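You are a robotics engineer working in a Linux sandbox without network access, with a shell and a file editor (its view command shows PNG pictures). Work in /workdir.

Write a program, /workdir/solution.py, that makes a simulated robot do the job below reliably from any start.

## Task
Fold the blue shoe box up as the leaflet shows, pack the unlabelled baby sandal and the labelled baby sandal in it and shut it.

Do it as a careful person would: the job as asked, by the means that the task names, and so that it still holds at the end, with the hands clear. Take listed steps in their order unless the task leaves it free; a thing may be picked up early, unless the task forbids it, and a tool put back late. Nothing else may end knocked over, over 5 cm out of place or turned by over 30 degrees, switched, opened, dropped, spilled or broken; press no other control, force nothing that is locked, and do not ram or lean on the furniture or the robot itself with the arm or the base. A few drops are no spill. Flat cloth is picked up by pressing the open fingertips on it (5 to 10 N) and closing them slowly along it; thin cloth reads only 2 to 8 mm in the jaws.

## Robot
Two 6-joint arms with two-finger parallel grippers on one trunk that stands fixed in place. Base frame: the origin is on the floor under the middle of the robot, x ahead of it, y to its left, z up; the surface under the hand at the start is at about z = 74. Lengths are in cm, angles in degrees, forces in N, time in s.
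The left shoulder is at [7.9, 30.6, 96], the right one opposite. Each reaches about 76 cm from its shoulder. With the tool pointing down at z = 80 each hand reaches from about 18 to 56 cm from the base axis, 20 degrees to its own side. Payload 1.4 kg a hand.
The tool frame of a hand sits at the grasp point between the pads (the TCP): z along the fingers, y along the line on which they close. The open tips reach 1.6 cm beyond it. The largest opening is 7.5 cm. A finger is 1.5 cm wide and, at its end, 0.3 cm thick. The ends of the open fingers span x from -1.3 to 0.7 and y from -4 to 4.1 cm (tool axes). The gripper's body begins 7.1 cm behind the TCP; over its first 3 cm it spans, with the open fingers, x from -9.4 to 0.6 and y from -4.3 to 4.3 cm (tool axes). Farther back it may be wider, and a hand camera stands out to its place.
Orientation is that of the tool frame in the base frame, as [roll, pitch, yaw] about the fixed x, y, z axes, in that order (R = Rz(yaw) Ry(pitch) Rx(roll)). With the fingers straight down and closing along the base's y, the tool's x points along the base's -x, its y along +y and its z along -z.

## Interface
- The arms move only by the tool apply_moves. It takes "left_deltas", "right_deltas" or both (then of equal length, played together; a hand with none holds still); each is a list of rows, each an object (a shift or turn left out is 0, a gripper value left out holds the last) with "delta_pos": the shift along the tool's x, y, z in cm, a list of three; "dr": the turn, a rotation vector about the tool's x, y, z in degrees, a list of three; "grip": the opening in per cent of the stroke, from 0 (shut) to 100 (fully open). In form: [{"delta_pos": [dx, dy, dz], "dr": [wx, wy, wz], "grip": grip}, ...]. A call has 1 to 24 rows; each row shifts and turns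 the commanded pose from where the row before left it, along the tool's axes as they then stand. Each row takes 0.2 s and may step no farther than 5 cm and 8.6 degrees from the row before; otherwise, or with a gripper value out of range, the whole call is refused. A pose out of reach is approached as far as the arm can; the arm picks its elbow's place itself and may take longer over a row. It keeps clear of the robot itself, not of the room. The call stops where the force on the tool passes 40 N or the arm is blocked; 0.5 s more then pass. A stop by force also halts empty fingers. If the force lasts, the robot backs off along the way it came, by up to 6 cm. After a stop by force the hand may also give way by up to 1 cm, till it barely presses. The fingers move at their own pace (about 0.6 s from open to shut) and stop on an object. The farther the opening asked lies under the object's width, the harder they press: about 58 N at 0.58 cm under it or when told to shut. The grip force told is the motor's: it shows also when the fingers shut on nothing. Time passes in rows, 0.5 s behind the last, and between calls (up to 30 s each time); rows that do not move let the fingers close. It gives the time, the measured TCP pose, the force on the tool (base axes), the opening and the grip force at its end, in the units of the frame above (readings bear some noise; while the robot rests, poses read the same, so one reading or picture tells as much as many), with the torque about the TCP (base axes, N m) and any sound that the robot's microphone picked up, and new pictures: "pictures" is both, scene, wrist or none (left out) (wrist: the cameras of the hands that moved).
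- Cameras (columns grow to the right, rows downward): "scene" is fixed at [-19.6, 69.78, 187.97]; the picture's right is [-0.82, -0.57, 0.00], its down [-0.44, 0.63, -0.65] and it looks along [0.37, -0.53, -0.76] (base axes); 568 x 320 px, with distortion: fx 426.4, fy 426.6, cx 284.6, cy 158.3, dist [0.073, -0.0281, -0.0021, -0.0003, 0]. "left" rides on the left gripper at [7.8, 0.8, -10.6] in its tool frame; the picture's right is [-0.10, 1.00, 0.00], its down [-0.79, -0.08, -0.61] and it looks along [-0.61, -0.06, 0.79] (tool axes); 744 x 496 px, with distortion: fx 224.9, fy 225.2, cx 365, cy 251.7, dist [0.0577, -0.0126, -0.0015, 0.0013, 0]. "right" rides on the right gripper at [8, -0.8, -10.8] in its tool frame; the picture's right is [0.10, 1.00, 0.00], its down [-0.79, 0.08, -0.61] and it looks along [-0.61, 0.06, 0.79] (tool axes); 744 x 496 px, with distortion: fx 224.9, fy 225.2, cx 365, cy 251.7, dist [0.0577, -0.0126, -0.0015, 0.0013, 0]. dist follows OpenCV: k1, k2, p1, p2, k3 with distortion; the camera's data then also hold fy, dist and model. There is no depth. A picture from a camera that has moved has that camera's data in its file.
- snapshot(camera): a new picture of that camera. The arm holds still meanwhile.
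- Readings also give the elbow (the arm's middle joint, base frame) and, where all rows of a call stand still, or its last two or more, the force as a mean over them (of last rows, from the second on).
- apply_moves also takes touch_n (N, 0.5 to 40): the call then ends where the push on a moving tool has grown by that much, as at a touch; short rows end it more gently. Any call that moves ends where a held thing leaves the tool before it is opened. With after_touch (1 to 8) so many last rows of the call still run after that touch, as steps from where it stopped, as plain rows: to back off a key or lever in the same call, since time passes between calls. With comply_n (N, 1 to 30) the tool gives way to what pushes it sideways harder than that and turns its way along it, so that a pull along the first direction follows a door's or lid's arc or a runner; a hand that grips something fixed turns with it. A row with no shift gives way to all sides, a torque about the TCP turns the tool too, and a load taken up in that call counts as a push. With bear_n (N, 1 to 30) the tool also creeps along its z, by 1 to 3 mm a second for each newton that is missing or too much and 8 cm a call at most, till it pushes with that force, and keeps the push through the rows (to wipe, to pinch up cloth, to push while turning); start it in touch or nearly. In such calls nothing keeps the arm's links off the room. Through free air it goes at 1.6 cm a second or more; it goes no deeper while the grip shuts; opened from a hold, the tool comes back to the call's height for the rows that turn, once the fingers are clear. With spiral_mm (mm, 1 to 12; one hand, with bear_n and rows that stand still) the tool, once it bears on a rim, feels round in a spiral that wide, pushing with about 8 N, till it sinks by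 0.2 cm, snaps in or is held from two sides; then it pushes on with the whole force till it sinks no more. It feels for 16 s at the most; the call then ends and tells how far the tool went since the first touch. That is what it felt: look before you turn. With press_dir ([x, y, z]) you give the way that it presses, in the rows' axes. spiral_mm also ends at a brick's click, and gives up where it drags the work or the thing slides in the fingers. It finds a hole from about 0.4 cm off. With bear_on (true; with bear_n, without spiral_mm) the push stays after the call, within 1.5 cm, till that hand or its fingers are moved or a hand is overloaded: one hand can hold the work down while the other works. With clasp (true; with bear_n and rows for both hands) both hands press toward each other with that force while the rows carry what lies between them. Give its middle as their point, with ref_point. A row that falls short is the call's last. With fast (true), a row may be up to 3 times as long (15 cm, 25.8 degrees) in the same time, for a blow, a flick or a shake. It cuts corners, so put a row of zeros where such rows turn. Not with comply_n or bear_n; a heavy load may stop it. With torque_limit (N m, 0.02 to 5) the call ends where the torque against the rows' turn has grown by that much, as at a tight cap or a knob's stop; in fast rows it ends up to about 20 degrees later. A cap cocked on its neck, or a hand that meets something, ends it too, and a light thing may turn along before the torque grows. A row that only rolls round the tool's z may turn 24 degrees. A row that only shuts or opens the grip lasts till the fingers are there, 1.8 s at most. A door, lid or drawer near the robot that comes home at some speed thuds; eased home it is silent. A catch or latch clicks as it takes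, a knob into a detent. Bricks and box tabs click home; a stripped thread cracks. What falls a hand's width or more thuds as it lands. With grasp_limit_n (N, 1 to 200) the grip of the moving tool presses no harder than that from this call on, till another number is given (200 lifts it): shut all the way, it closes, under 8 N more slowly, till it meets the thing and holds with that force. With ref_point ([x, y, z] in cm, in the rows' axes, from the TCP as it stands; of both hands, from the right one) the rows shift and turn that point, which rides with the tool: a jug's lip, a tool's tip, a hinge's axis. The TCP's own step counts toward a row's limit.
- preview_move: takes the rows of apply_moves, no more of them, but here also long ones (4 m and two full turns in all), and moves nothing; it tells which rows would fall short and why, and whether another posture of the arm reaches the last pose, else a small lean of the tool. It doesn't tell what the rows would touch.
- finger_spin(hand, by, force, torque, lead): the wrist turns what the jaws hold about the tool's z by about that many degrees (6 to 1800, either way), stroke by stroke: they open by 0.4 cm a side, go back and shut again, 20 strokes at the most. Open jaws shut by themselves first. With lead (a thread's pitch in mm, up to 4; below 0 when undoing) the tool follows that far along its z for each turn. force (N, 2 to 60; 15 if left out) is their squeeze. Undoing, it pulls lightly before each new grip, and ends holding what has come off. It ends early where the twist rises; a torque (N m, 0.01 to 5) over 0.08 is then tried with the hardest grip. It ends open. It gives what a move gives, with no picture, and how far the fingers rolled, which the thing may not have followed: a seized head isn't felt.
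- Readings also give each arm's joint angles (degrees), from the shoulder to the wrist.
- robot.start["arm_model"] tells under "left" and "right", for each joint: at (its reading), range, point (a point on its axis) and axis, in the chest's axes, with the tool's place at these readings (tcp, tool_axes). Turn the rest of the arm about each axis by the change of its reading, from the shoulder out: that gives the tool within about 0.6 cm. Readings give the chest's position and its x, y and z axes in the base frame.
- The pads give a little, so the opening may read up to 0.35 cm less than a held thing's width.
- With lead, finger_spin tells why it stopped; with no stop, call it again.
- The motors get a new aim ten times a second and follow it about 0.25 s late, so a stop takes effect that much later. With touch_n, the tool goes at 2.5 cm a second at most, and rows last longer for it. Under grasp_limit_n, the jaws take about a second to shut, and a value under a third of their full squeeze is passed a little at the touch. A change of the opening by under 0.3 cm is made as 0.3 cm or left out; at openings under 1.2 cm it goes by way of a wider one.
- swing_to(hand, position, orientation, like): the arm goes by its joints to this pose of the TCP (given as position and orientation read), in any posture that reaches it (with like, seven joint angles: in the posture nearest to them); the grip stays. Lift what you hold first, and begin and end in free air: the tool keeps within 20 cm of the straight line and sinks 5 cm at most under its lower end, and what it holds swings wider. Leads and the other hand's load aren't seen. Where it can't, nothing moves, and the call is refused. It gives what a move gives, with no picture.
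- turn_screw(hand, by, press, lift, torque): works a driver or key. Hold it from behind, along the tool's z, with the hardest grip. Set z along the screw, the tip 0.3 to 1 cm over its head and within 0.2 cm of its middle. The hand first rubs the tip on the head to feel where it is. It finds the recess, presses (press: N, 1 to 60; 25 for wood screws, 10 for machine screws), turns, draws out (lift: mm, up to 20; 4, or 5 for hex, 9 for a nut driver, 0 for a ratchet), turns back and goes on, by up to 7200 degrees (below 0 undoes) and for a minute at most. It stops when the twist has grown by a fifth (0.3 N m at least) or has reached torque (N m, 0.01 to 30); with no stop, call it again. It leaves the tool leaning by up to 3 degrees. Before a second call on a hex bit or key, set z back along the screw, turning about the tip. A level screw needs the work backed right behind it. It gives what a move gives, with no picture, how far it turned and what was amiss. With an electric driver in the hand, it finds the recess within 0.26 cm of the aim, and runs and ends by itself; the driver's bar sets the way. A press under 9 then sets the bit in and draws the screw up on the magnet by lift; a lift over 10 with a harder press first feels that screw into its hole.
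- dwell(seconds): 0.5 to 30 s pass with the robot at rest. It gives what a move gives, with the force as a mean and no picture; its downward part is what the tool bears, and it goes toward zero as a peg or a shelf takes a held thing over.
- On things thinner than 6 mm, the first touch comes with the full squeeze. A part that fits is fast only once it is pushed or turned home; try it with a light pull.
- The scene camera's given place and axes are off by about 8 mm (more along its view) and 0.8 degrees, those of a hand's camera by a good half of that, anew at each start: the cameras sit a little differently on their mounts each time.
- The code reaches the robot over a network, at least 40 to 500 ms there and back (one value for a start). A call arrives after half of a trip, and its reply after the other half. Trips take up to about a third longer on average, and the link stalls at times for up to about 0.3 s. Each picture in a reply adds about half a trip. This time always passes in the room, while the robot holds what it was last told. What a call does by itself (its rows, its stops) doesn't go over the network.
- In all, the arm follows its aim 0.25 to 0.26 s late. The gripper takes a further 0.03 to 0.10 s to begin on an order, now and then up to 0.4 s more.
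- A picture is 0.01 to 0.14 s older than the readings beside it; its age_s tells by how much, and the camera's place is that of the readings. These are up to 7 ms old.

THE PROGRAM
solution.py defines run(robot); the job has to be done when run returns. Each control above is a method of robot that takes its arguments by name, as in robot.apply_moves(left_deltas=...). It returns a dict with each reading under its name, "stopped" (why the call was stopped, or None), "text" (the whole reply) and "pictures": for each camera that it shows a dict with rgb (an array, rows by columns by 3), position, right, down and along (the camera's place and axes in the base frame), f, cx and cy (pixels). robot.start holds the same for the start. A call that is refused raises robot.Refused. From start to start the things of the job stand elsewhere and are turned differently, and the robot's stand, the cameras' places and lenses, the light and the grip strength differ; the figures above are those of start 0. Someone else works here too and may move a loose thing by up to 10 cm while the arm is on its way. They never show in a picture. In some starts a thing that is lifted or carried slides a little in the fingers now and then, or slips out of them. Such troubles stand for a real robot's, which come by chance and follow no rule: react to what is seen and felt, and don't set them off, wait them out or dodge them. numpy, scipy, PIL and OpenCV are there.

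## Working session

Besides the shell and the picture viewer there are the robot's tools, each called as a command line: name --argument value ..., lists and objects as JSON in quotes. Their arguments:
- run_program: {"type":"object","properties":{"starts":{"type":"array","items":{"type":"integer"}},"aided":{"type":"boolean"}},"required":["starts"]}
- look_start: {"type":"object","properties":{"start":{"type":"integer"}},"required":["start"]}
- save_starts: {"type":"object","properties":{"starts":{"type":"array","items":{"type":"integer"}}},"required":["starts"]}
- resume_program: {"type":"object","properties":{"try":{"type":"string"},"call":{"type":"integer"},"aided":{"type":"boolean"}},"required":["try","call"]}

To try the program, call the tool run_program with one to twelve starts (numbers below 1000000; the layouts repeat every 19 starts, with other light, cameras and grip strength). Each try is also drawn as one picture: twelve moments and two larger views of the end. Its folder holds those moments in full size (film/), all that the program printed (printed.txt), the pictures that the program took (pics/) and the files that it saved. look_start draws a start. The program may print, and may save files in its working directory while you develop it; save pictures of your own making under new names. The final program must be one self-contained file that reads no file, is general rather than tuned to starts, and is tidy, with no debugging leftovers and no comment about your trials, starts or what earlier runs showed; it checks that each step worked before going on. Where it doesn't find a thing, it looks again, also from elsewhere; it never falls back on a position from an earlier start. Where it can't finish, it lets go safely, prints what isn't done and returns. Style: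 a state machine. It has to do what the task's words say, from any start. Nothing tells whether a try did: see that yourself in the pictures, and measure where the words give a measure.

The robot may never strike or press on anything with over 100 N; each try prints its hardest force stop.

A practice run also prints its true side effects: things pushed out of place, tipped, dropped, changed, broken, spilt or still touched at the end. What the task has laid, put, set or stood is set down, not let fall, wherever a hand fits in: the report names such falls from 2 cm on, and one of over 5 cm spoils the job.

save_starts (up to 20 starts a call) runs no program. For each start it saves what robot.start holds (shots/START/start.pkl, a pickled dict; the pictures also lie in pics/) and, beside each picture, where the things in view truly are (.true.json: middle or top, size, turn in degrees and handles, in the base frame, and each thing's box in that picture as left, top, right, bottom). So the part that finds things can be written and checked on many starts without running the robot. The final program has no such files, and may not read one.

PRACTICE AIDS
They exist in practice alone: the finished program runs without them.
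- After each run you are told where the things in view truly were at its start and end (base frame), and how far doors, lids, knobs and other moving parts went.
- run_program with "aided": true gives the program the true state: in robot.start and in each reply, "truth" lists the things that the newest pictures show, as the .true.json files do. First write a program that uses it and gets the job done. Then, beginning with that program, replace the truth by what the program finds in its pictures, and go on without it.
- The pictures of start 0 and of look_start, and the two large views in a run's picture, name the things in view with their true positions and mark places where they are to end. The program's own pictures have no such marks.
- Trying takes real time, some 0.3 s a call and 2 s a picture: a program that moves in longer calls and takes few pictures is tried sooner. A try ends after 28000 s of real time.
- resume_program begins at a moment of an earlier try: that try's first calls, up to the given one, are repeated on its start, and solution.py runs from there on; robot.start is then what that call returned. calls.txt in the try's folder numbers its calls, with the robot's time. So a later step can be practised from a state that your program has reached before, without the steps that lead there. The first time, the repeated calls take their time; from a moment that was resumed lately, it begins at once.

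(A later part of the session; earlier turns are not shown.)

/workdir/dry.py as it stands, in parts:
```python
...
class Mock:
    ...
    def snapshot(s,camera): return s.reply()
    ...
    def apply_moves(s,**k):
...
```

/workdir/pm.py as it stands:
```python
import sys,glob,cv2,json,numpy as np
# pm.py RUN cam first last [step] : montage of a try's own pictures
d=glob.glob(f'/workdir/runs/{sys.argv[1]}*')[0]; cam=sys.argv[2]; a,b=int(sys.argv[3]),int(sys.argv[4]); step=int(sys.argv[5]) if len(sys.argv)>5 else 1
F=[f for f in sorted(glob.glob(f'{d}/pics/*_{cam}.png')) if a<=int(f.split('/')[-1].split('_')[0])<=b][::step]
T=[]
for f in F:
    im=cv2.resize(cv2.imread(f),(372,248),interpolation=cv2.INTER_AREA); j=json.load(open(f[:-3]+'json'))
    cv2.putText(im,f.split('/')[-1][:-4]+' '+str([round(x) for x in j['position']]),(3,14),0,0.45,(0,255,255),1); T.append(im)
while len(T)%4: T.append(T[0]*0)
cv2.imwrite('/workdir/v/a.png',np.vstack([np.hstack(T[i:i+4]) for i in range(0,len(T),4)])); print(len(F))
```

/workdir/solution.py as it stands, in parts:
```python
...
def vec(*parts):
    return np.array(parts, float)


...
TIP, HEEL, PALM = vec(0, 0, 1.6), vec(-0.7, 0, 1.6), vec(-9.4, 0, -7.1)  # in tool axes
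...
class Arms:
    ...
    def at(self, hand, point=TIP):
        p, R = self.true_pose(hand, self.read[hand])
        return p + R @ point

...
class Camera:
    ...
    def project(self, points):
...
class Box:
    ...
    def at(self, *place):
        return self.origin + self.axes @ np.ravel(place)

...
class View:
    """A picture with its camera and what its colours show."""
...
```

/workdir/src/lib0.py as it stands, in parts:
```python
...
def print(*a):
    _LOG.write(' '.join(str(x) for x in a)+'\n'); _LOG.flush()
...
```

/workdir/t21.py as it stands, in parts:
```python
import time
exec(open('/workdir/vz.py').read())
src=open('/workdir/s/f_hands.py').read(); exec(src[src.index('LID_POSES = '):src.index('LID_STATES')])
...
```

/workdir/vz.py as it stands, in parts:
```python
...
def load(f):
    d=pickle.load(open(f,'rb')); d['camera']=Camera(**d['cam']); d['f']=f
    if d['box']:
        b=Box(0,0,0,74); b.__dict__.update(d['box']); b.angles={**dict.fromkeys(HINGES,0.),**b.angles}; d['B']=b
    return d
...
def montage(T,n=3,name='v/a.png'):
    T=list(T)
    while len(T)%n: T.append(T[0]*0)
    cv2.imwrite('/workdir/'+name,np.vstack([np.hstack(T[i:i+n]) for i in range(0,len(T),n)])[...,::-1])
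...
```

View /workdir/v/a.png

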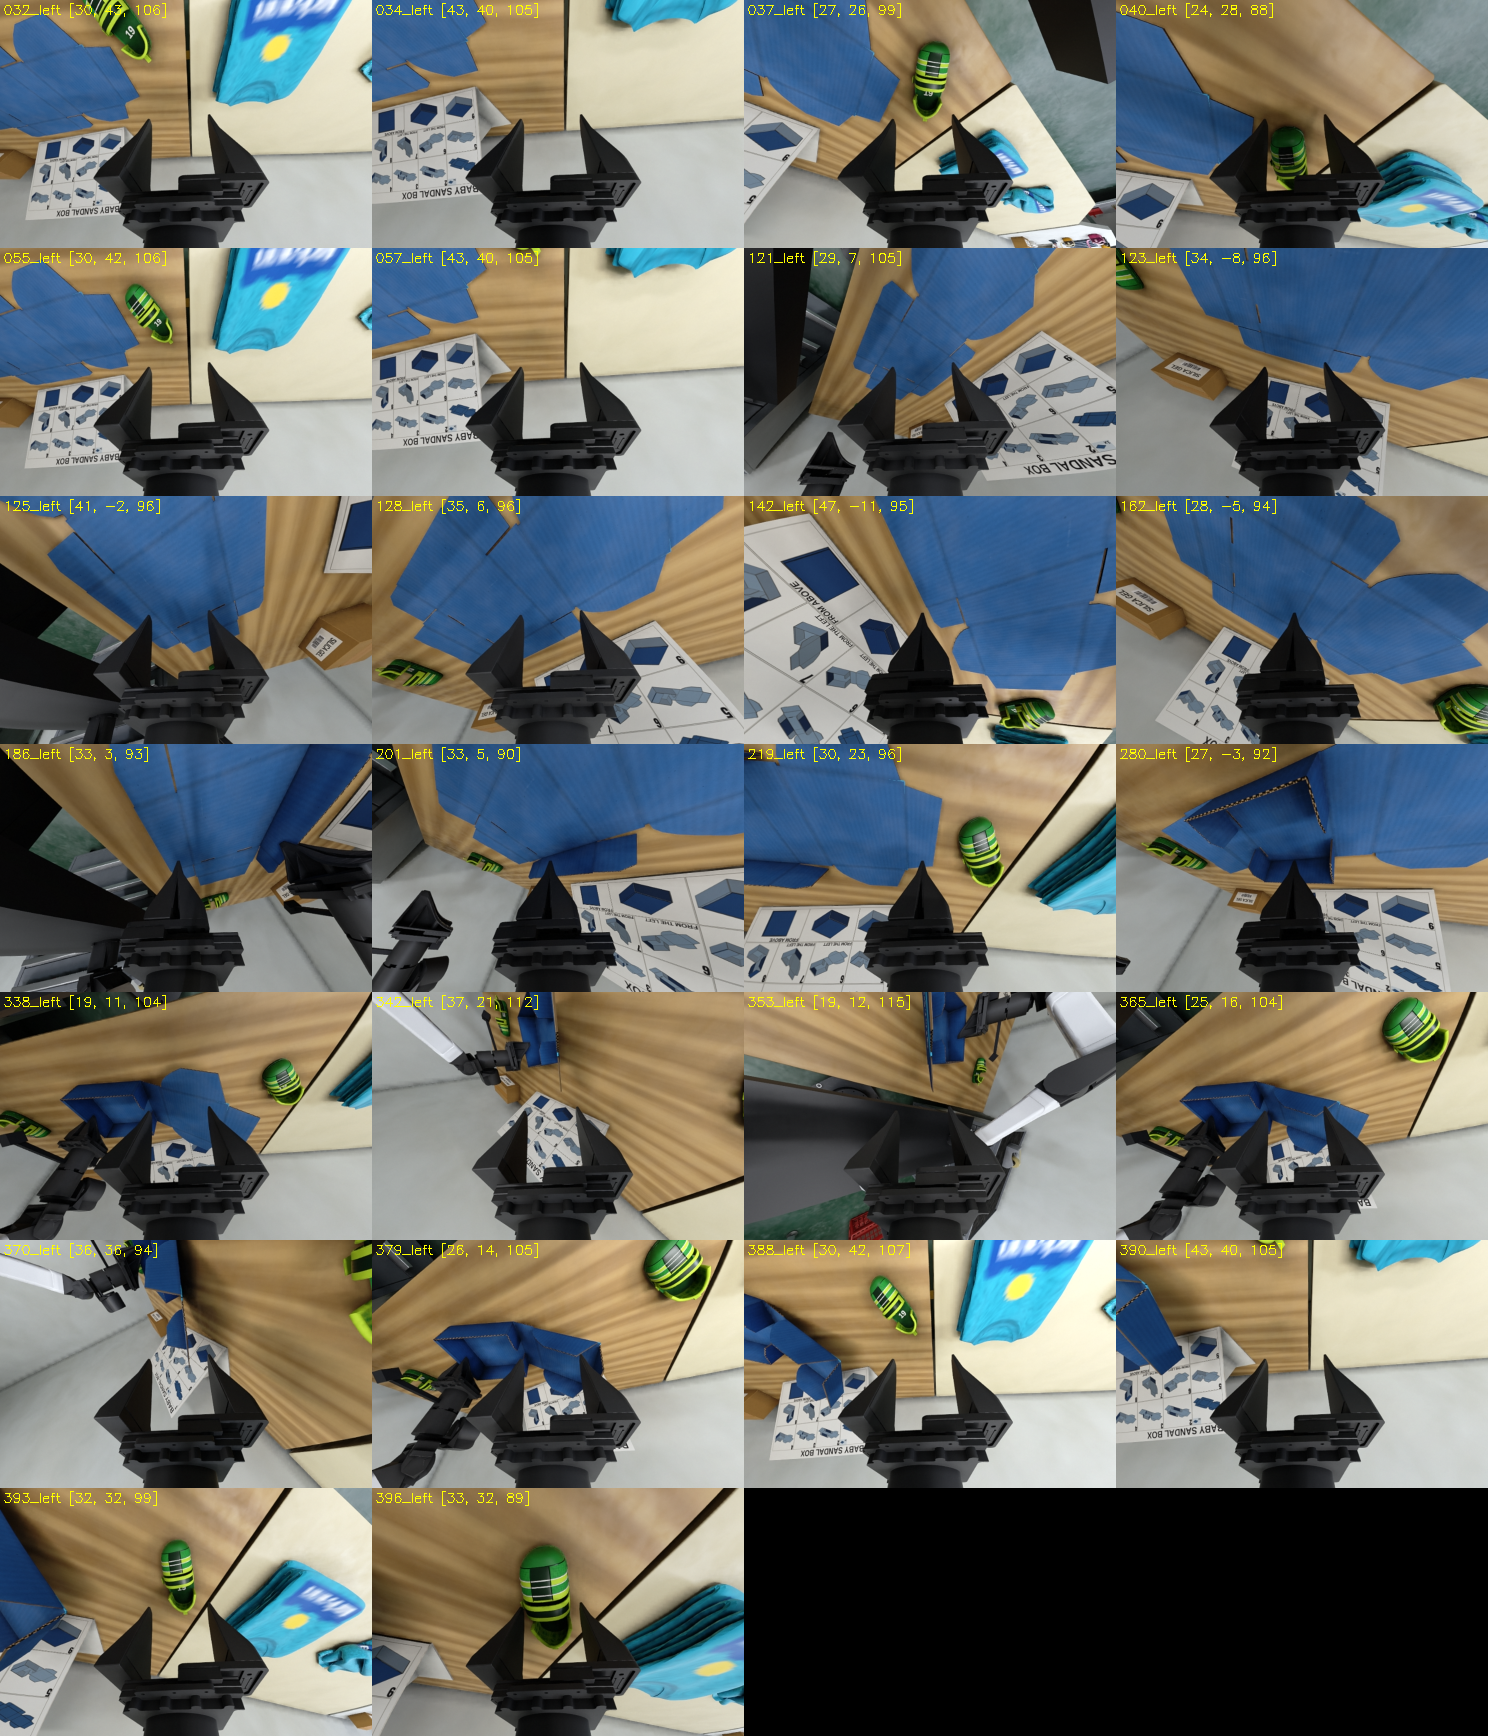

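```bash
cd /workdir && python3 pm.py 096_start100 left 400 570; sed -n 350,400p runs/096_start100/calls.txt | tr '\n' ';'; ls runs/096_start100/pics | grep png | awk -F_ '$1>=394 && $1<=460' | tr '\n' ' '
```

```text
23
350 812.9 s apply_moves;351 816.0 s apply_moves;352 819.0 s apply_moves;353 821.6 s apply_moves;354 821.7 s snapshot;355 824.6 s apply_moves;356 826.1 s apply_moves;357 828.1 s apply_moves;358 832.4 s apply_moves;359 835.6 s apply_moves;360 835.7 s snapshot;361 838.5 s apply_moves;362 840.2 s apply_moves;363 840.3 s snapshot;364 842.6 s apply_moves;365 842.7 s snapshot;366 844.8 s apply_moves;367 844.8 s snapshot;368 847.1 s apply_moves;369 847.2 s snapshot;370 850.1 s apply_moves;371 850.2 s snapshot;372 852.3 s apply_moves;373 854.1 s apply_moves;374 854.1 s snapshot;375 856.4 s apply_moves;376 856.5 s snapshot;377 858.8 s apply_moves;378 858.9 s snapshot;379 859.9 s apply_moves;380 862.1 s apply_moves;381 862.2 s snapshot;382 865.5 s apply_moves;383 867.1 s apply_moves;384 871.3 s apply_moves;385 871.4 s snapshot;386 874.4 s apply_moves;387 875.9 s apply_moves;388 877.9 s apply_moves;389 880.7 s apply_moves;390 883.9 s apply_moves;391 884.0 s snapshot;392 886.7 s apply_moves;393 888.6 s apply_moves;394 888.7 s snapshot;395 890.9 s apply_moves;396 891.0 s snapshot;397 893.3 s apply_moves;398 893.4 s snapshot;399 895.8 s apply_moves;400 895.9 s snapshot;396_left.png 404_left.png 410_right.png 413_left.png 416_left.png 418_left.png 420_left.png 422_left.png 425_right.png 427_right.png 429_right.png 432_right.png 436_right.png 442_right.png 446_right.png 448_right.png 450_right.png 452_right.png 454_right.png 457_left.png 459_left.png 
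```

View /workdir/v/a.png

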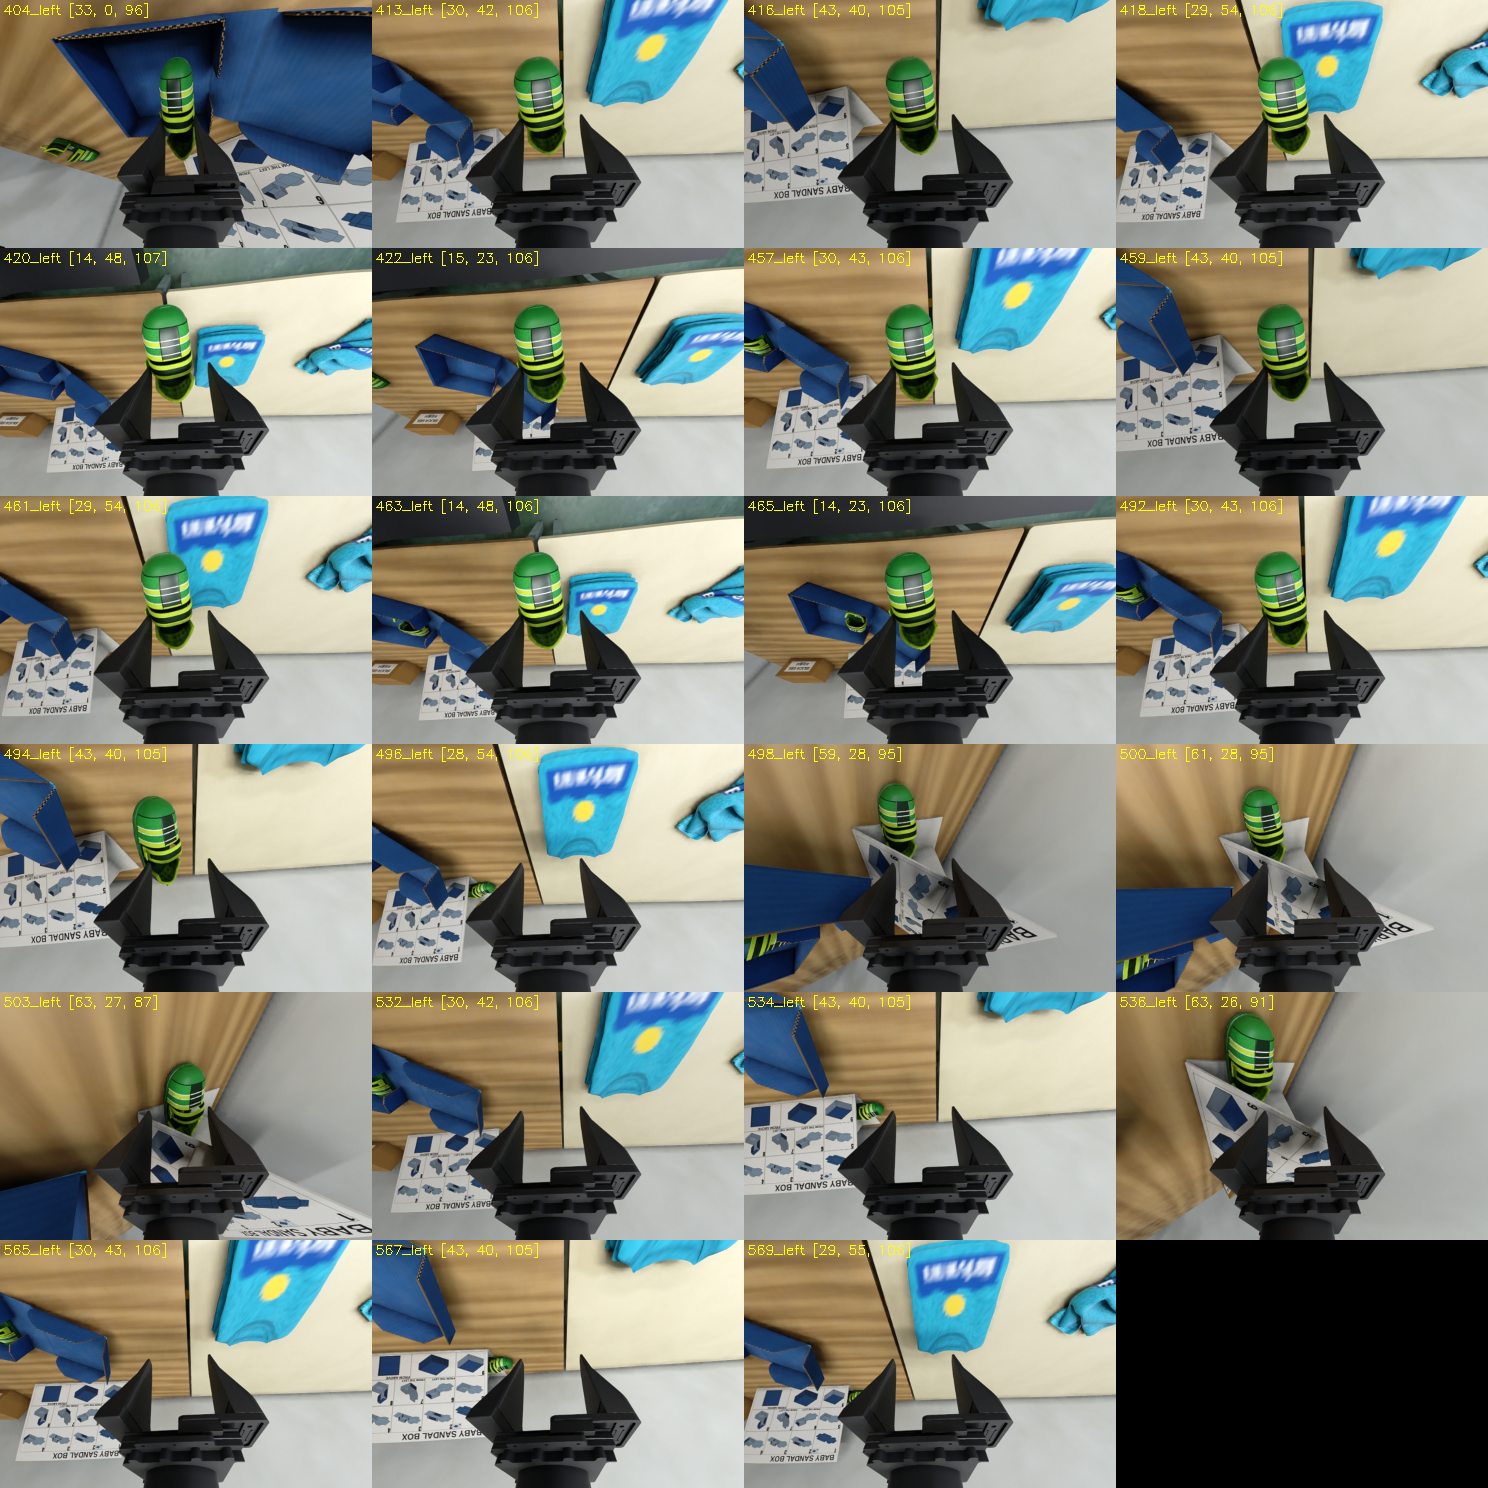

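```bash
cd /workdir && python3 - <<'E'
import cv2,numpy as np
T=[cv2.resize(cv2.imread(f'runs/096_start100/pics/{k}_left.png')[80:380,230:480],None,fx=2,fy=2,interpolation=cv2.INTER_CUBIC) for k in (396,404,416)]
cv2.imwrite('v/a.png',np.hstack(T))
E
sed -n 325,352p runs/096_start100/calls.txt | tr '\n' ';'; grep -n "class View" -A42 s/d_fit.py s/c_model.py | cut -d- -f3- | cut -c1-120
```

```text
325 768.3 s apply_moves;326 771.9 s dwell;327 774.3 s apply_moves;328 776.3 s apply_moves;329 778.3 s apply_moves;330 778.3 s snapshot;331 781.4 s apply_moves;332 783.6 s apply_moves;333 784.4 s apply_moves;334 786.2 s apply_moves;335 790.0 s apply_moves;336 790.1 s snapshot;337 792.9 s apply_moves;338 794.7 s apply_moves;339 794.8 s snapshot;340 797.0 s apply_moves;341 797.1 s snapshot;342 799.8 s apply_moves;343 799.9 s snapshot;344 800.8 s apply_moves;345 803.0 s apply_moves;346 803.1 s snapshot;347 806.7 s apply_moves;348 808.1 s apply_moves;349 810.7 s apply_moves;350 812.9 s apply_moves;351 816.0 s apply_moves;352 819.0 s apply_moves;s/d_fit.py:4:class View:
    """A picture with its camera and what its colours show."""

    def __init__(self, rgb, camera):
        self.rgb, self.camera = rgb, camera
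        red, green, blue = np.moveaxis(rgb.astype(np.float32), 2, 0)
        self.plain = blue - red
        self.ratio = self.plain / (blue + red + 12)
        self.green = (green > 1.04 * red + 2) & (green > 1.3 * blue + 3)
        self.lime = cv2.morphologyEx(np.uint8(self.green & (green > 1.8 * blue + 8)),
                                     cv2.MORPH_OPEN, np.ones((2, 2)))
        self.table = (self.plain < -14 - 0.05 * (blue + red)) & ~self.green
        self.filled = cv2.morphologyEx(cv2.GaussianBlur(self.ratio, (0, 0), 0.8), cv2.MORPH_CLOSE,
                                       cv2.getStructuringElement(cv2.MORPH_ELLIPSE, (9, 9)))
        flutes = (self.filled - self.ratio) * (self.filled > 0.2)
        self.stripes = cv2.GaussianBlur(flutes, (0, 0), 1.3)
        rows, columns = np.indices(red.shape)
        gripper = (rows > 215) & (abs(columns - camera.lens[2]) < rows - 140)
        self.ground = np.float32((self.filled < 0.16) & (self.table | ~gripper | (red > 105)))
        card = (self.filled > 0.25) & ((green < 0.78 * blue + 3) | (self.ratio < 0.25))
        self.votes = np.select([card, self.green, self.table, red > 90],
                               np.float32([1, 0, -1, -0.4]))

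    def at(self, image, points):
        """The image's values where it shows these points, 0 where it does not."""
        values = sample(image.astype(np.float32), self.camera.project(points))
        return np.nan_to_num(values) * ((points - self.camera.p) @ self.camera.R[:, 2] > 3)


def sample(image, pixels):
    pixels = pixels.astype(np.float32)
    return cv2.remap(image, pixels[..., 0], pixels[..., 1], cv2.INTER_LINEAR,
                     borderMode=cv2.BORDER_CONSTANT, borderValue=np.nan)


def nearest_card(frames, origin, rays):
    return np.min([PANELS[name].distances(frame, origin, rays)
                   for name, frame in frames.items()], 0)


def rim_points(camera, name, frame):
    """A panel's rim, the way across it in the picture and whether a raised cut face shows."""
    (p, R), panel = frame, PANELS[name]
```

View /workdir/v/a.png

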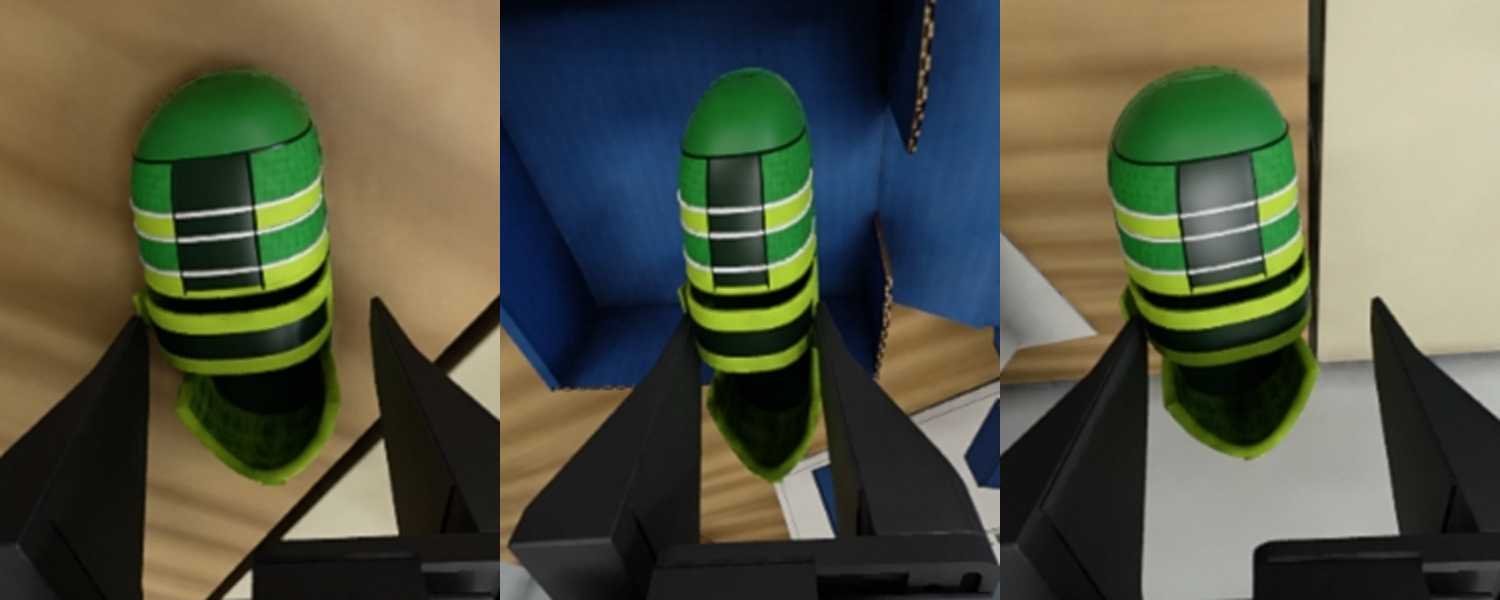

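```bash
cd /workdir && cat > xhook.py <<'E'
import numpy as np, cv2
from scipy.spatial.transform import Rotation as Rot
def run(robot):
    last=[robot.start]
    def axes(): return Rot.from_euler('xyz',last[0]['left_orientation'],degrees=True).as_matrix()
    def mv(rows,**k):
        last[0]=robot.apply_moves(left_deltas=rows,**k)
        if last[0]['stopped']: print('  STOP',last[0]['stopped'][:80])
    def row(x=0,y=0,z=0,r=(0,0,0),g=None): return {'delta_pos':[x,y,z],'dr':list(r),**({} if g is None else {'grip':g})}
    def tell(tag):
        s=robot.snapshot(camera='left'); T={t['name']:t for t in s['truth']}
        u=T.get('unlabelled baby sandal',{}); b=T.get('blue shoe box',{})
        print(tag,last[0]['left_position'],last[0]['left_width'],'|',u.get('centre'),u.get('yaw'),u.get('tilt'),'|',b.get('centre'),b.get('yaw'))
        return u.get('centre',[0,0,0])[2]>78.2
    Z=[row()]*2
    def test(tag):
        mv([row(z=-1),row(z=-1.5),row(z=-1.5)]+Z); hooked=tell(tag)
        if hooked: mv([row(z=1.5),row(z=1.5),row(z=1)]+Z)
        return hooked
    S={'none':lambda:None,
       'regrip':lambda:(mv([row(g=0)]+Z,grasp_limit_n=25),tell(' shut'),mv([row(g=100)]+Z,grasp_limit_n=200)),
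       'half':lambda:(mv([row(g=75)]+Z),mv([row(g=100)]+Z)),
       'toe':lambda:(mv([row(x=1)]*3+Z),tell(' toe'),mv([row(x=-1)]*3+Z)),
       'heel':lambda:(mv([row(x=-1)]*3+Z),tell(' heel'),mv([row(x=1)]*3+Z)),
       'twist':lambda:mv([row(r=(0,0,8))]*3+[row(r=(0,0,-8))]*6+[row(r=(0,0,8))]*3+Z),
       'pitch':lambda:mv([row(r=(0,8,0))]*3+[row(r=(0,-8,0))]*6+[row(r=(0,8,0))]*3+Z,ref_point=[0,0,1]),
       'lean':lambda:mv([row(r=(7,0,0))]*2+[row(r=(-7,0,0))]*4+[row(r=(7,0,0))]*2+Z,ref_point=[0,0,1]),
       'side':lambda:mv([row(y=1)]*2+[row(y=-1)]*4+[row(y=1)]*2+Z),
       'down':lambda:mv([row(z=1)]*2+Z+[row(z=-1)]*2+Z),
       'flick':lambda:(mv([row(z=-5),row(),row()],fast=True),tell(' up'),mv([row(z=1)]*5+Z)),
       }
    tell('start')
    for name in ORDER:
        S[name]()
        if not test(name): break
E
(cat xhook.py; echo "ORDER='none half regrip twist pitch lean heel toe side down flick'.split()") > solution.py
```

```text
(no output)
```

resume_program --try "096_start100" --call 356 --aided true

```text
start 100: the program ran to its end; ended at 828 s after 3 calls; force stops 0; side effects: bx l is still touched; picture: runs/097_start100/film.png
truly, at the start (base frame, cm): blue shoe box middle [47.9, -10.7, 74.1], turned 9.0 degrees; unlabelled baby sandal middle [31.6, 31.7, 76.6], turned 125.0 degrees; blue shoe box inside top [47.9, -10.5, 74.2], turned 9.0 degrees; labelled baby sandal middle [57.0, -44.5, 76.6], turned -97.0 degrees; blue shoe box left front ear middle [38.0, -24.2, 74.1], turned to -0.0 degrees (shut 90.0, open 0.0); blue shoe box left back ear middle [34.2, -1.1, 74.1], turned to 0.0 degrees (shut 90.0, open 0.0); blue shoe box left lid wing middle [33.2, 12.0, 74.1], turned to -0.0 degrees (shut 90.0,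 open 0.0); blue shoe box left side middle [36.1, -12.6, 74.1], turned to -0.0 degrees (shut 90.0, open 0.0); blue shoe box front wall middle [49.9, -22.9, 74.1], turned to -0.0 degrees (shut 90.0, open 0.0); blue shoe box wall top middle [50.5, -26.5, 74.1], turned to -0.0 degrees (shut 90.0, open 0.0); blue shoe box inner wall middle [51.1, -30.0, 74.1], turned to -0.0 degrees (shut 90.0, open 0.0); blue shoe box lid middle [44.0, 13.3, 74.1], turned to -0.0 degrees (shut 90.0, open 0.0); blue shoe box back wall middle [45.9, 1.5, 74.1], turned to -0.0 degrees (shut 90.0, open 0.0); blue shoe box right front ear middle [61.6, -20.3, 74.1], turned to -0.0 degrees (shut 90.0, open 0.0); blue shoe box lid flap middle [42.1, 24.7, 74.1], turned to 0.0 degrees (shut 90.0, open 0.0); blue shoe box right side middle [59.7, -8.8, 74.1], turned to -0.0 degrees (shut 90.0, open 0.0)
truly, at the end (base frame, cm): blue shoe box middle [39.9, -8.7, 74.1], turned -29.0 degrees; unlabelled baby sandal middle [41.0, -5.6, 77.4], turned 60.0 degrees; blue shoe box inside top [39.9, -8.6, 74.2], turned -29.0 degrees; labelled baby sandal middle [41.2, -51.7, 76.6], turned -89.0 degrees; blue shoe box left back ear middle [39.2, 1.9, 77.5], turned to 86.3 degrees (shut 90.0, open 0.0); blue shoe box right back ear middle [49.2, -3.7, 77.5], turned to 87.9 degrees (shut 90.0, open 0.0); blue shoe box back wall middle [45.7, 1.8, 75.8], turned to 29.4 degrees (shut 90.0, open 0.0); blue shoe box left side middle [32.3, -4.5, 77.5], turned to 89.2 degrees (shut 90.0, open 0.0); blue shoe box right side middle [47.5, -12.9, 77.5], turned to 89.2 degrees (shut 90.0, open 0.0); blue shoe box inner wall middle [35.8, -16.1, 77.5], turned to 91.9 degrees (shut 90.0, open 0.0); blue shoe box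 wall top middle [35.6, -16.4, 80.8], turned to 87.4 degrees (shut 90.0, open 0.0); blue shoe box front wall middle [35.5, -16.6, 77.5], turned to 89.6 degrees (shut 90.0, open 0.0); blue shoe box left front ear middle [30.6, -13.6, 77.5], turned to 89.6 degrees (shut 90.0, open 0.0); blue shoe box lid middle [50.8, 10.9, 81.4], turned to -1.3 degrees (shut 90.0, open 0.0); blue shoe box left lid wing middle [43.1, 14.3, 84.0], turned to 86.4 degrees (shut 90.0, open 0.0); blue shoe box right lid wing middle [57.7, 6.1, 84.0], turned to 86.8 degrees (shut 90.0, open 0.0)
truly, parts that move: blue shoe box left front ear turns from 90 (shut) to 0 (open) degrees: -0 at the start, -18.3 to 145.1 on the way, 89.6 at the end; blue shoe box left back ear turns from 90 (shut) to 0 (open) degrees: 0 at the start, -18.3 to 145.2 on the way, 86.3 at the end; blue shoe box left lid wing turns from 90 (shut) to 0 (open) degrees: -0 at the start, -0 to 145.5 on the way, 86.4 at the end; blue shoe box left side turns from 90 (shut) to 0 (open) degrees: -0 at the start, -0 to 144.4 on the way, 89.2 at the end; blue shoe box front wall turns from 90 (shut) to 0 (open) degrees: -0 at the start, -0 to 91.1 on the way, 89.6 at the end; blue shoe box wall top turns from 90 (shut) to 0 (open) degrees: -0 at the start, -0 to 90.4 on the way, 87.4 at the end; blue shoe box inner wall turns from 90 (shut) to 0 (open) degrees: -0 at the start, -0.1 to 123.4 on the way, 91.9 at the end; blue shoe box lid turns from 90 (shut) to 0 (open) degrees: -0 at the start, -2.8 to 9.8 on the way, -1.3 at the end
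start [41.84, -5.05, 78.7] 7.51 | [41.9, -6.2, 76.9] 62.0 0 | [39.9, -8.7, 74.1] -29.0
none [40.94, -4.39, 80.02] 7.49 | [41.0, -5.6, 77.4] 60.0 12 | [39.9, -8.7, 74.1] -29.0
```

```bash
cd /workdir && sed -i 's/mv(\[row(z=-1),row(z=-1.5),row(z=-1.5)\]+Z)/mv([row(z=-1),row(z=-2),row(z=-2),row(z=-2)]+Z)/; s/mv(\[row(z=1.5),row(z=1.5),row(z=1)\]+Z)/mv([row(z=2),row(z=2),row(z=2),row(z=1)]+Z)/; s/>78.2/>77.5/; s/row(z=-5),row(),row()/row(z=-7),row(),row()/; s/mv(\[row(z=1)\]\*5+Z)/mv([row(z=1)]*7+Z)/' xhook.py && (cat xhook.py; echo "ORDER='none half regrip twist pitch lean heel toe side down flick'.split()") > solution.py
```

```text
(no output)
```

resume_program --try "096_start100" --call 356 --aided true

```text
start 100: the program ran to its end; ended at 835 s after 8 calls; force stops 0; side effects: none; picture: runs/098_start100/film.png
truly, at the start (base frame, cm): blue shoe box middle [47.9, -10.7, 74.1], turned 9.0 degrees; unlabelled baby sandal middle [31.6, 31.7, 76.6], turned 125.0 degrees; blue shoe box inside top [47.9, -10.5, 74.2], turned 9.0 degrees; labelled baby sandal middle [57.0, -44.5, 76.6], turned -97.0 degrees; blue shoe box left front ear middle [38.0, -24.2, 74.1], turned to -0.0 degrees (shut 90.0, open 0.0); blue shoe box left back ear middle [34.2, -1.1, 74.1], turned to 0.0 degrees (shut 90.0, open 0.0); blue shoe box left lid wing middle [33.2, 12.0, 74.1], turned to -0.0 degrees (shut 90.0, open 0.0); blue shoe box left side middle [36.1, -12.6, 74.1], turned to -0.0 degrees (shut 90.0, open 0.0); blue shoe box front wall middle [49.9, -22.9, 74.1], turned to -0.0 degrees (shut 90.0, open 0.0); blue shoe box wall top middle [50.5, -26.5, 74.1], turned to -0.0 degrees (shut 90.0, open 0.0); blue shoe box inner wall middle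 [51.1, -30.0, 74.1], turned to -0.0 degrees (shut 90.0, open 0.0); blue shoe box lid middle [44.0, 13.3, 74.1], turned to -0.0 degrees (shut 90.0, open 0.0); blue shoe box back wall middle [45.9, 1.5, 74.1], turned to -0.0 degrees (shut 90.0, open 0.0); blue shoe box right front ear middle [61.6, -20.3, 74.1], turned to -0.0 degrees (shut 90.0, open 0.0); blue shoe box lid flap middle [42.1, 24.7, 74.1], turned to 0.0 degrees (shut 90.0, open 0.0); blue shoe box right side middle [59.7, -8.8, 74.1], turned to -0.0 degrees (shut 90.0, open 0.0)
truly, at the end (base frame, cm): blue shoe box middle [40.2, -8.4, 74.1], turned -29.0 degrees; unlabelled baby sandal middle [41.3, -6.0, 76.9], turned 61.0 degrees; blue shoe box inside top [40.3, -8.3, 74.2], turned -29.0 degrees; labelled baby sandal middle [41.2, -51.7, 76.6], turned -89.0 degrees; blue shoe box left back ear middle [39.6, 2.2, 77.5], turned to 86.2 degrees (shut 90.0, open 0.0); blue shoe box left side middle [32.6, -4.2, 77.5], turned to 89.2 degrees (shut 90.0, open 0.0); blue shoe box right back ear middle [49.5, -3.4, 77.5], turned to 87.7 degrees (shut 90.0, open 0.0); blue shoe box back wall middle [46.0, 2.0, 75.7], turned to 28.7 degrees (shut 90.0, open 0.0); blue shoe box right side middle [47.8, -12.6, 77.5], turned to 89.2 degrees (shut 90.0, open 0.0); blue shoe box wall top middle [35.9, -16.1, 80.8], turned to 87.4 degrees (shut 90.0, open 0.0); blue shoe box inner wall middle [36.1, -15.8, 77.5], turned to 91.9 degrees (shut 90.0, open 0.0); blue shoe box front wall middle [35.8, -16.4, 77.5], turned to 89.6 degrees (shut 90.0, open 0.0); blue shoe box left front ear middle [30.9, -13.3, 77.5], turned to 89.6 degrees (shut 90.0, open 0.0); blue shoe box lid middle [51.2, 11.3, 81.3], turned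 to -1.5 degrees (shut 90.0, open 0.0); blue shoe box left lid wing middle [43.5, 14.6, 83.8], turned to 86.4 degrees (shut 90.0, open 0.0); blue shoe box right lid wing middle [58.1, 6.5, 83.8], turned to 86.8 degrees (shut 90.0, open 0.0)
truly, parts that move: blue shoe box left front ear turns from 90 (shut) to 0 (open) degrees: -0 at the start, -0 to 89.6 on the way, 89.6 at the end; blue shoe box left back ear turns from 90 (shut) to 0 (open) degrees: 0 at the start, 0 to 86.3 on the way, 86.2 at the end; blue shoe box left lid wing turns from 90 (shut) to 0 (open) degrees: -0 at the start, -0 to 86.4 on the way, 86.4 at the end; blue shoe box left side turns from 90 (shut) to 0 (open) degrees: -0 at the start, -0 to 89.2 on the way, 89.2 at the end; blue shoe box front wall turns from 90 (shut) to 0 (open) degrees: -0 at the start, -0 to 89.6 on the way, 89.6 at the end; blue shoe box wall top turns from 90 (shut) to 0 (open) degrees: -0 at the start, -0 to 87.4 on the way, 87.4 at the end; blue shoe box inner wall turns from 90 (shut) to 0 (open) degrees: -0 at the start, -0 to 91.9 on the way, 91.9 at the end; blue shoe box lid turns from 90 (shut) to 0 (open) degrees: -0 at the start, -1.5 to -0 on the way, -1.5 at the end
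start [41.84, -5.05, 78.7] 7.51 | [41.9, -6.2, 76.9] 62.0 0 | [39.9, -8.7, 74.1] -29.0
none [40.86, -4.35, 83.02] 7.49 | [40.9, -5.7, 80.1] 60.0 18 | [39.9, -8.7, 74.1] -29.0
half [40.89, -4.67, 82.97] 7.51 | [41.3, -6.0, 76.9] 61.0 0 | [40.2, -8.4, 74.1] -29.0
```

```bash
cd /workdir && (cat xhook.py; echo "ORDER='half none none down twist heel toe side'.split()") > solution.py
```

```text
(no output)
```

resume_program --try "096_start100" --call 356 --aided true

```text
start 100: the program ran to its end; ended at 835 s after 8 calls; force stops 0; side effects: unlabelled baby sandal was let fall 2 cm into its place; picture: runs/099_start100/film.png
truly, at the start (base frame, cm): blue shoe box middle [47.9, -10.7, 74.1], turned 9.0 degrees; unlabelled baby sandal middle [31.6, 31.7, 76.6], turned 125.0 degrees; blue shoe box inside top [47.9, -10.5, 74.2], turned 9.0 degrees; labelled baby sandal middle [57.0, -44.5, 76.6], turned -97.0 degrees; blue shoe box left front ear middle [38.0, -24.2, 74.1], turned to -0.0 degrees (shut 90.0, open 0.0); blue shoe box left back ear middle [34.2, -1.1, 74.1], turned to 0.0 degrees (shut 90.0, open 0.0); blue shoe box left lid wing middle [33.2, 12.0, 74.1], turned to -0.0 degrees (shut 90.0, open 0.0); blue shoe box left side middle [36.1, -12.6, 74.1], turned to -0.0 degrees (shut 90.0, open 0.0); blue shoe box front wall middle [49.9, -22.9, 74.1], turned to -0.0 degrees (shut 90.0, open 0.0); blue shoe box wall top middle [50.5, -26.5, 74.1], turned to -0.0 degrees (shut 90.0, open 0.0); blue shoe box inner wall middle [51.1, -30.0, 74.1], turned to -0.0 degrees (shut 90.0, open 0.0); blue shoe box lid middle [44.0, 13.3, 74.1], turned to -0.0 degrees (shut 90.0, open 0.0); blue shoe box back wall middle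 [45.9, 1.5, 74.1], turned to -0.0 degrees (shut 90.0, open 0.0); blue shoe box right front ear middle [61.6, -20.3, 74.1], turned to -0.0 degrees (shut 90.0, open 0.0); blue shoe box lid flap middle [42.1, 24.7, 74.1], turned to 0.0 degrees (shut 90.0, open 0.0); blue shoe box right side middle [59.7, -8.8, 74.1], turned to -0.0 degrees (shut 90.0, open 0.0)
truly, at the end (base frame, cm): blue shoe box middle [40.0, -8.5, 74.1], turned -29.0 degrees; unlabelled baby sandal middle [39.2, -9.2, 76.9], turned 58.0 degrees; blue shoe box inside top [40.1, -8.4, 74.2], turned -29.0 degrees; labelled baby sandal middle [41.2, -51.7, 76.6], turned -89.0 degrees; blue shoe box left back ear middle [39.4, 2.1, 77.5], turned to 86.1 degrees (shut 90.0, open 0.0); blue shoe box right back ear middle [49.4, -3.6, 77.5], turned to 87.7 degrees (shut 90.0, open 0.0); blue shoe box left side middle [32.5, -4.3, 77.5], turned to 89.2 degrees (shut 90.0, open 0.0); blue shoe box back wall middle [45.9, 1.9, 75.7], turned to 28.7 degrees (shut 90.0, open 0.0); blue shoe box right side middle [47.6, -12.8, 77.5], turned to 89.2 degrees (shut 90.0, open 0.0); blue shoe box wall top middle [35.7, -16.2, 80.8], turned to 87.4 degrees (shut 90.0, open 0.0); blue shoe box inner wall middle [35.9, -15.9, 77.5], turned to 91.9 degrees (shut 90.0, open 0.0); blue shoe box front wall middle [35.6, -16.5, 77.5], turned to 89.6 degrees (shut 90.0, open 0.0); blue shoe box left front ear middle [30.7, -13.4, 77.5], turned to 89.6 degrees (shut 90.0, open 0.0); blue shoe box lid middle [51.0, 11.2, 81.3], turned to -1.5 degrees (shut 90.0, open 0.0); blue shoe box left lid wing middle [43.3, 14.5, 83.8], turned to 86.4 degrees (shut 90.0, open 0.0); blue shoe box right lid wing middle [57.9, 6.4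, 83.8], turned to 86.8 degrees (shut 90.0, open 0.0)
truly, parts that move: blue shoe box left front ear turns from 90 (shut) to 0 (open) degrees: -0 at the start, -0 to 89.6 on the way, 89.6 at the end; blue shoe box left back ear turns from 90 (shut) to 0 (open) degrees: 0 at the start, 0 to 86.3 on the way, 86.1 at the end; blue shoe box left lid wing turns from 90 (shut) to 0 (open) degrees: -0 at the start, -0 to 86.4 on the way, 86.4 at the end; blue shoe box left side turns from 90 (shut) to 0 (open) degrees: -0 at the start, -0 to 89.2 on the way, 89.2 at the end; blue shoe box front wall turns from 90 (shut) to 0 (open) degrees: -0 at the start, -0 to 89.6 on the way, 89.6 at the end; blue shoe box wall top turns from 90 (shut) to 0 (open) degrees: -0 at the start, -0 to 87.4 on the way, 87.4 at the end; blue shoe box inner wall turns from 90 (shut) to 0 (open) degrees: -0 at the start, -0 to 91.9 on the way, 91.9 at the end; blue shoe box lid turns from 90 (shut) to 0 (open) degrees: -0 at the start, -1.5 to -0 on the way, -1.5 at the end
start [41.84, -5.05, 78.7] 7.51 | [41.9, -6.2, 76.9] 62.0 0 | [39.9, -8.7, 74.1] -29.0
half [40.9, -4.49, 83.3] 7.49 | [41.0, -5.7, 80.8] 60.0 12 | [40.0, -8.6, 74.1] -29.0
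none [40.89, -4.76, 82.98] 7.49 | [39.2, -9.2, 76.9] 58.0 0 | [40.0, -8.5, 74.1] -29.0
```

```bash
cd /workdir && (cat xhook.py; echo "ORDER='none none none none down twist heel toe side'.split()") > solution.py
```

```text
(no output)
```

resume_program --try "096_start100" --call 356 --aided true

```text
start 100: the program ran to its end; ended at 832 s after 6 calls; force stops 0; side effects: none; picture: runs/100_start100/film.png
truly, at the start (base frame, cm): blue shoe box middle [47.9, -10.7, 74.1], turned 9.0 degrees; unlabelled baby sandal middle [31.6, 31.7, 76.6], turned 125.0 degrees; blue shoe box inside top [47.9, -10.5, 74.2], turned 9.0 degrees; labelled baby sandal middle [57.0, -44.5, 76.6], turned -97.0 degrees; blue shoe box left front ear middle [38.0, -24.2, 74.1], turned to -0.0 degrees (shut 90.0, open 0.0); blue shoe box left back ear middle [34.2, -1.1, 74.1], turned to 0.0 degrees (shut 90.0, open 0.0); blue shoe box left lid wing middle [33.2, 12.0, 74.1], turned to -0.0 degrees (shut 90.0, open 0.0); blue shoe box left side middle [36.1, -12.6, 74.1], turned to -0.0 degrees (shut 90.0, open 0.0); blue shoe box front wall middle [49.9, -22.9, 74.1], turned to -0.0 degrees (shut 90.0, open 0.0); blue shoe box wall top middle [50.5, -26.5, 74.1], turned to -0.0 degrees (shut 90.0, open 0.0); blue shoe box inner wall middle [51.1, -30.0, 74.1], turned to -0.0 degrees (shut 90.0, open 0.0); blue shoe box lid middle [44.0, 13.3, 74.1], turned to -0.0 degrees (shut 90.0, open 0.0); blue shoe box back wall middle [45.9, 1.5, 74.1], turned to -0.0 degrees (shut 90.0, open 0.0); blue shoe box right front ear middle [61.6, -20.3, 74.1], turned to -0.0 degrees (shut 90.0, open 0.0); blue shoe box lid flap middle [42.1, 24.7, 74.1], turned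 to 0.0 degrees (shut 90.0, open 0.0); blue shoe box right side middle [59.7, -8.8, 74.1], turned to -0.0 degrees (shut 90.0, open 0.0)
truly, at the end (base frame, cm): blue shoe box middle [40.0, -8.5, 74.1], turned -29.0 degrees; unlabelled baby sandal middle [41.4, -6.1, 76.9], turned 61.0 degrees; blue shoe box inside top [40.1, -8.4, 74.2], turned -29.0 degrees; labelled baby sandal middle [41.2, -51.7, 76.6], turned -89.0 degrees; blue shoe box left back ear middle [39.4, 2.1, 77.5], turned to 86.3 degrees (shut 90.0, open 0.0); blue shoe box left side middle [32.5, -4.3, 77.5], turned to 89.2 degrees (shut 90.0, open 0.0); blue shoe box right back ear middle [49.4, -3.5, 77.5], turned to 87.8 degrees (shut 90.0, open 0.0); blue shoe box back wall middle [45.9, 2.0, 75.7], turned to 29.1 degrees (shut 90.0, open 0.0); blue shoe box right side middle [47.6, -12.7, 77.5], turned to 89.2 degrees (shut 90.0, open 0.0); blue shoe box wall top middle [35.8, -16.2, 80.8], turned to 87.4 degrees (shut 90.0, open 0.0); blue shoe box inner wall middle [35.9, -15.9, 77.5], turned to 91.9 degrees (shut 90.0, open 0.0); blue shoe box front wall middle [35.6, -16.4, 77.5], turned to 89.6 degrees (shut 90.0, open 0.0); blue shoe box left front ear middle [30.8, -13.4, 77.5], turned to 89.6 degrees (shut 90.0, open 0.0); blue shoe box lid middle [51.0, 11.2, 81.4], turned to -1.4 degrees (shut 90.0, open 0.0); blue shoe box left lid wing middle [43.2, 14.5, 83.9], turned to 86.4 degrees (shut 90.0, open 0.0); blue shoe box right lid wing middle [57.9, 6.4, 83.9], turned to 86.8 degrees (shut 90.0, open 0.0)
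truly, parts that move: blue shoe box left front ear turns from 90 (shut) to 0 (open) degrees: -0 at the start, -0 to 89.6 on the way, 89.6 at the end; blue shoe box left back ear turns from 90 (shut) to 0 (open) degrees: 0 at the start, 0 to 86.3 on the way, 86.3 at the end; blue shoe box left lid wing turns from 90 (shut) to 0 (open) degrees: -0 at the start, -0 to 86.4 on the way, 86.4 at the end; blue shoe box left side turns from 90 (shut) to 0 (open) degrees: -0 at the start, -0 to 89.2 on the way, 89.2 at the end; blue shoe box front wall turns from 90 (shut) to 0 (open) degrees: -0 at the start, -0 to 89.6 on the way, 89.6 at the end; blue shoe box wall top turns from 90 (shut) to 0 (open) degrees: -0 at the start, -0 to 87.4 on the way, 87.4 at the end; blue shoe box inner wall turns from 90 (shut) to 0 (open) degrees: -0 at the start, -0 to 91.9 on the way, 91.9 at the end; blue shoe box lid turns from 90 (shut) to 0 (open) degrees: -0 at the start, -1.4 to -0 on the way, -1.4 at the end
start [41.84, -5.05, 78.7] 7.51 | [41.9, -6.2, 76.9] 62.0 0 | [39.9, -8.7, 74.1] -29.0
none [40.86, -4.35, 83.02] 7.49 | [40.9, -5.7, 80.1] 60.0 18 | [39.9, -8.7, 74.1] -29.0
none [40.78, -4.63, 83.09] 7.49 | [41.4, -6.1, 76.9] 61.0 0 | [40.0, -8.5, 74.1] -29.0
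```

```bash
cd /workdir && cp v/final_096.py solution.py && cat > x4.py <<'E'
exec(open('/workdir/vz.py').read())
T=[]
for f in sorted(glob.glob('runs/09[45]*/view*.pkl')):
    d=pickle.load(open(f,'rb'))
    if not d['where'].startswith('lift'): continue
    p,R,w=d['pose'][d['hand']]
    if p[2]>81: continue
    cam=Camera(**d['cam']); v=View(d['rgb'],cam)
    ys=np.arange(-5,5,.1); pts=np.array([[[x,y,0.8] for y in ys] for x in np.arange(0.5,3,.5)])@R.T+p
    g=(v.at(v.green,pts)>.5).any(0)
    if not g.any(): continue
    c=(ys[g].min()+ys[g].max())/2
    im=np.ascontiguousarray(d['rgb'][90:350,265:465]).copy()
    for y in (-3.75,3.75):
        u=cam.project((p+R@vec(0,y,1.6))[None])[0]; cv2.circle(im,(int(u[0]-265),int(u[1]-90)),2,(255,0,0),-1)
    cv2.putText(im,'%s %s %.1f z%.1f'%(f.split('/')[1].replace('start',''),d['hand'][0],c,(p+R@TIP)[2]-74),(2,12),0,.42,(255,255,0),1); T.append(im)
print(len(T)); montage(T[:32],8)
E
python3 x4.py; ls runs/098_start100/pics runs/099_start100/pics runs/100_start100/pics | grep png | tr '\n' ' '
```

```text
33
410_left.png 412_left.png 417_left.png 410_left.png 414_left.png 417_left.png 410_left.png 412_left.png 415_left.png 
```

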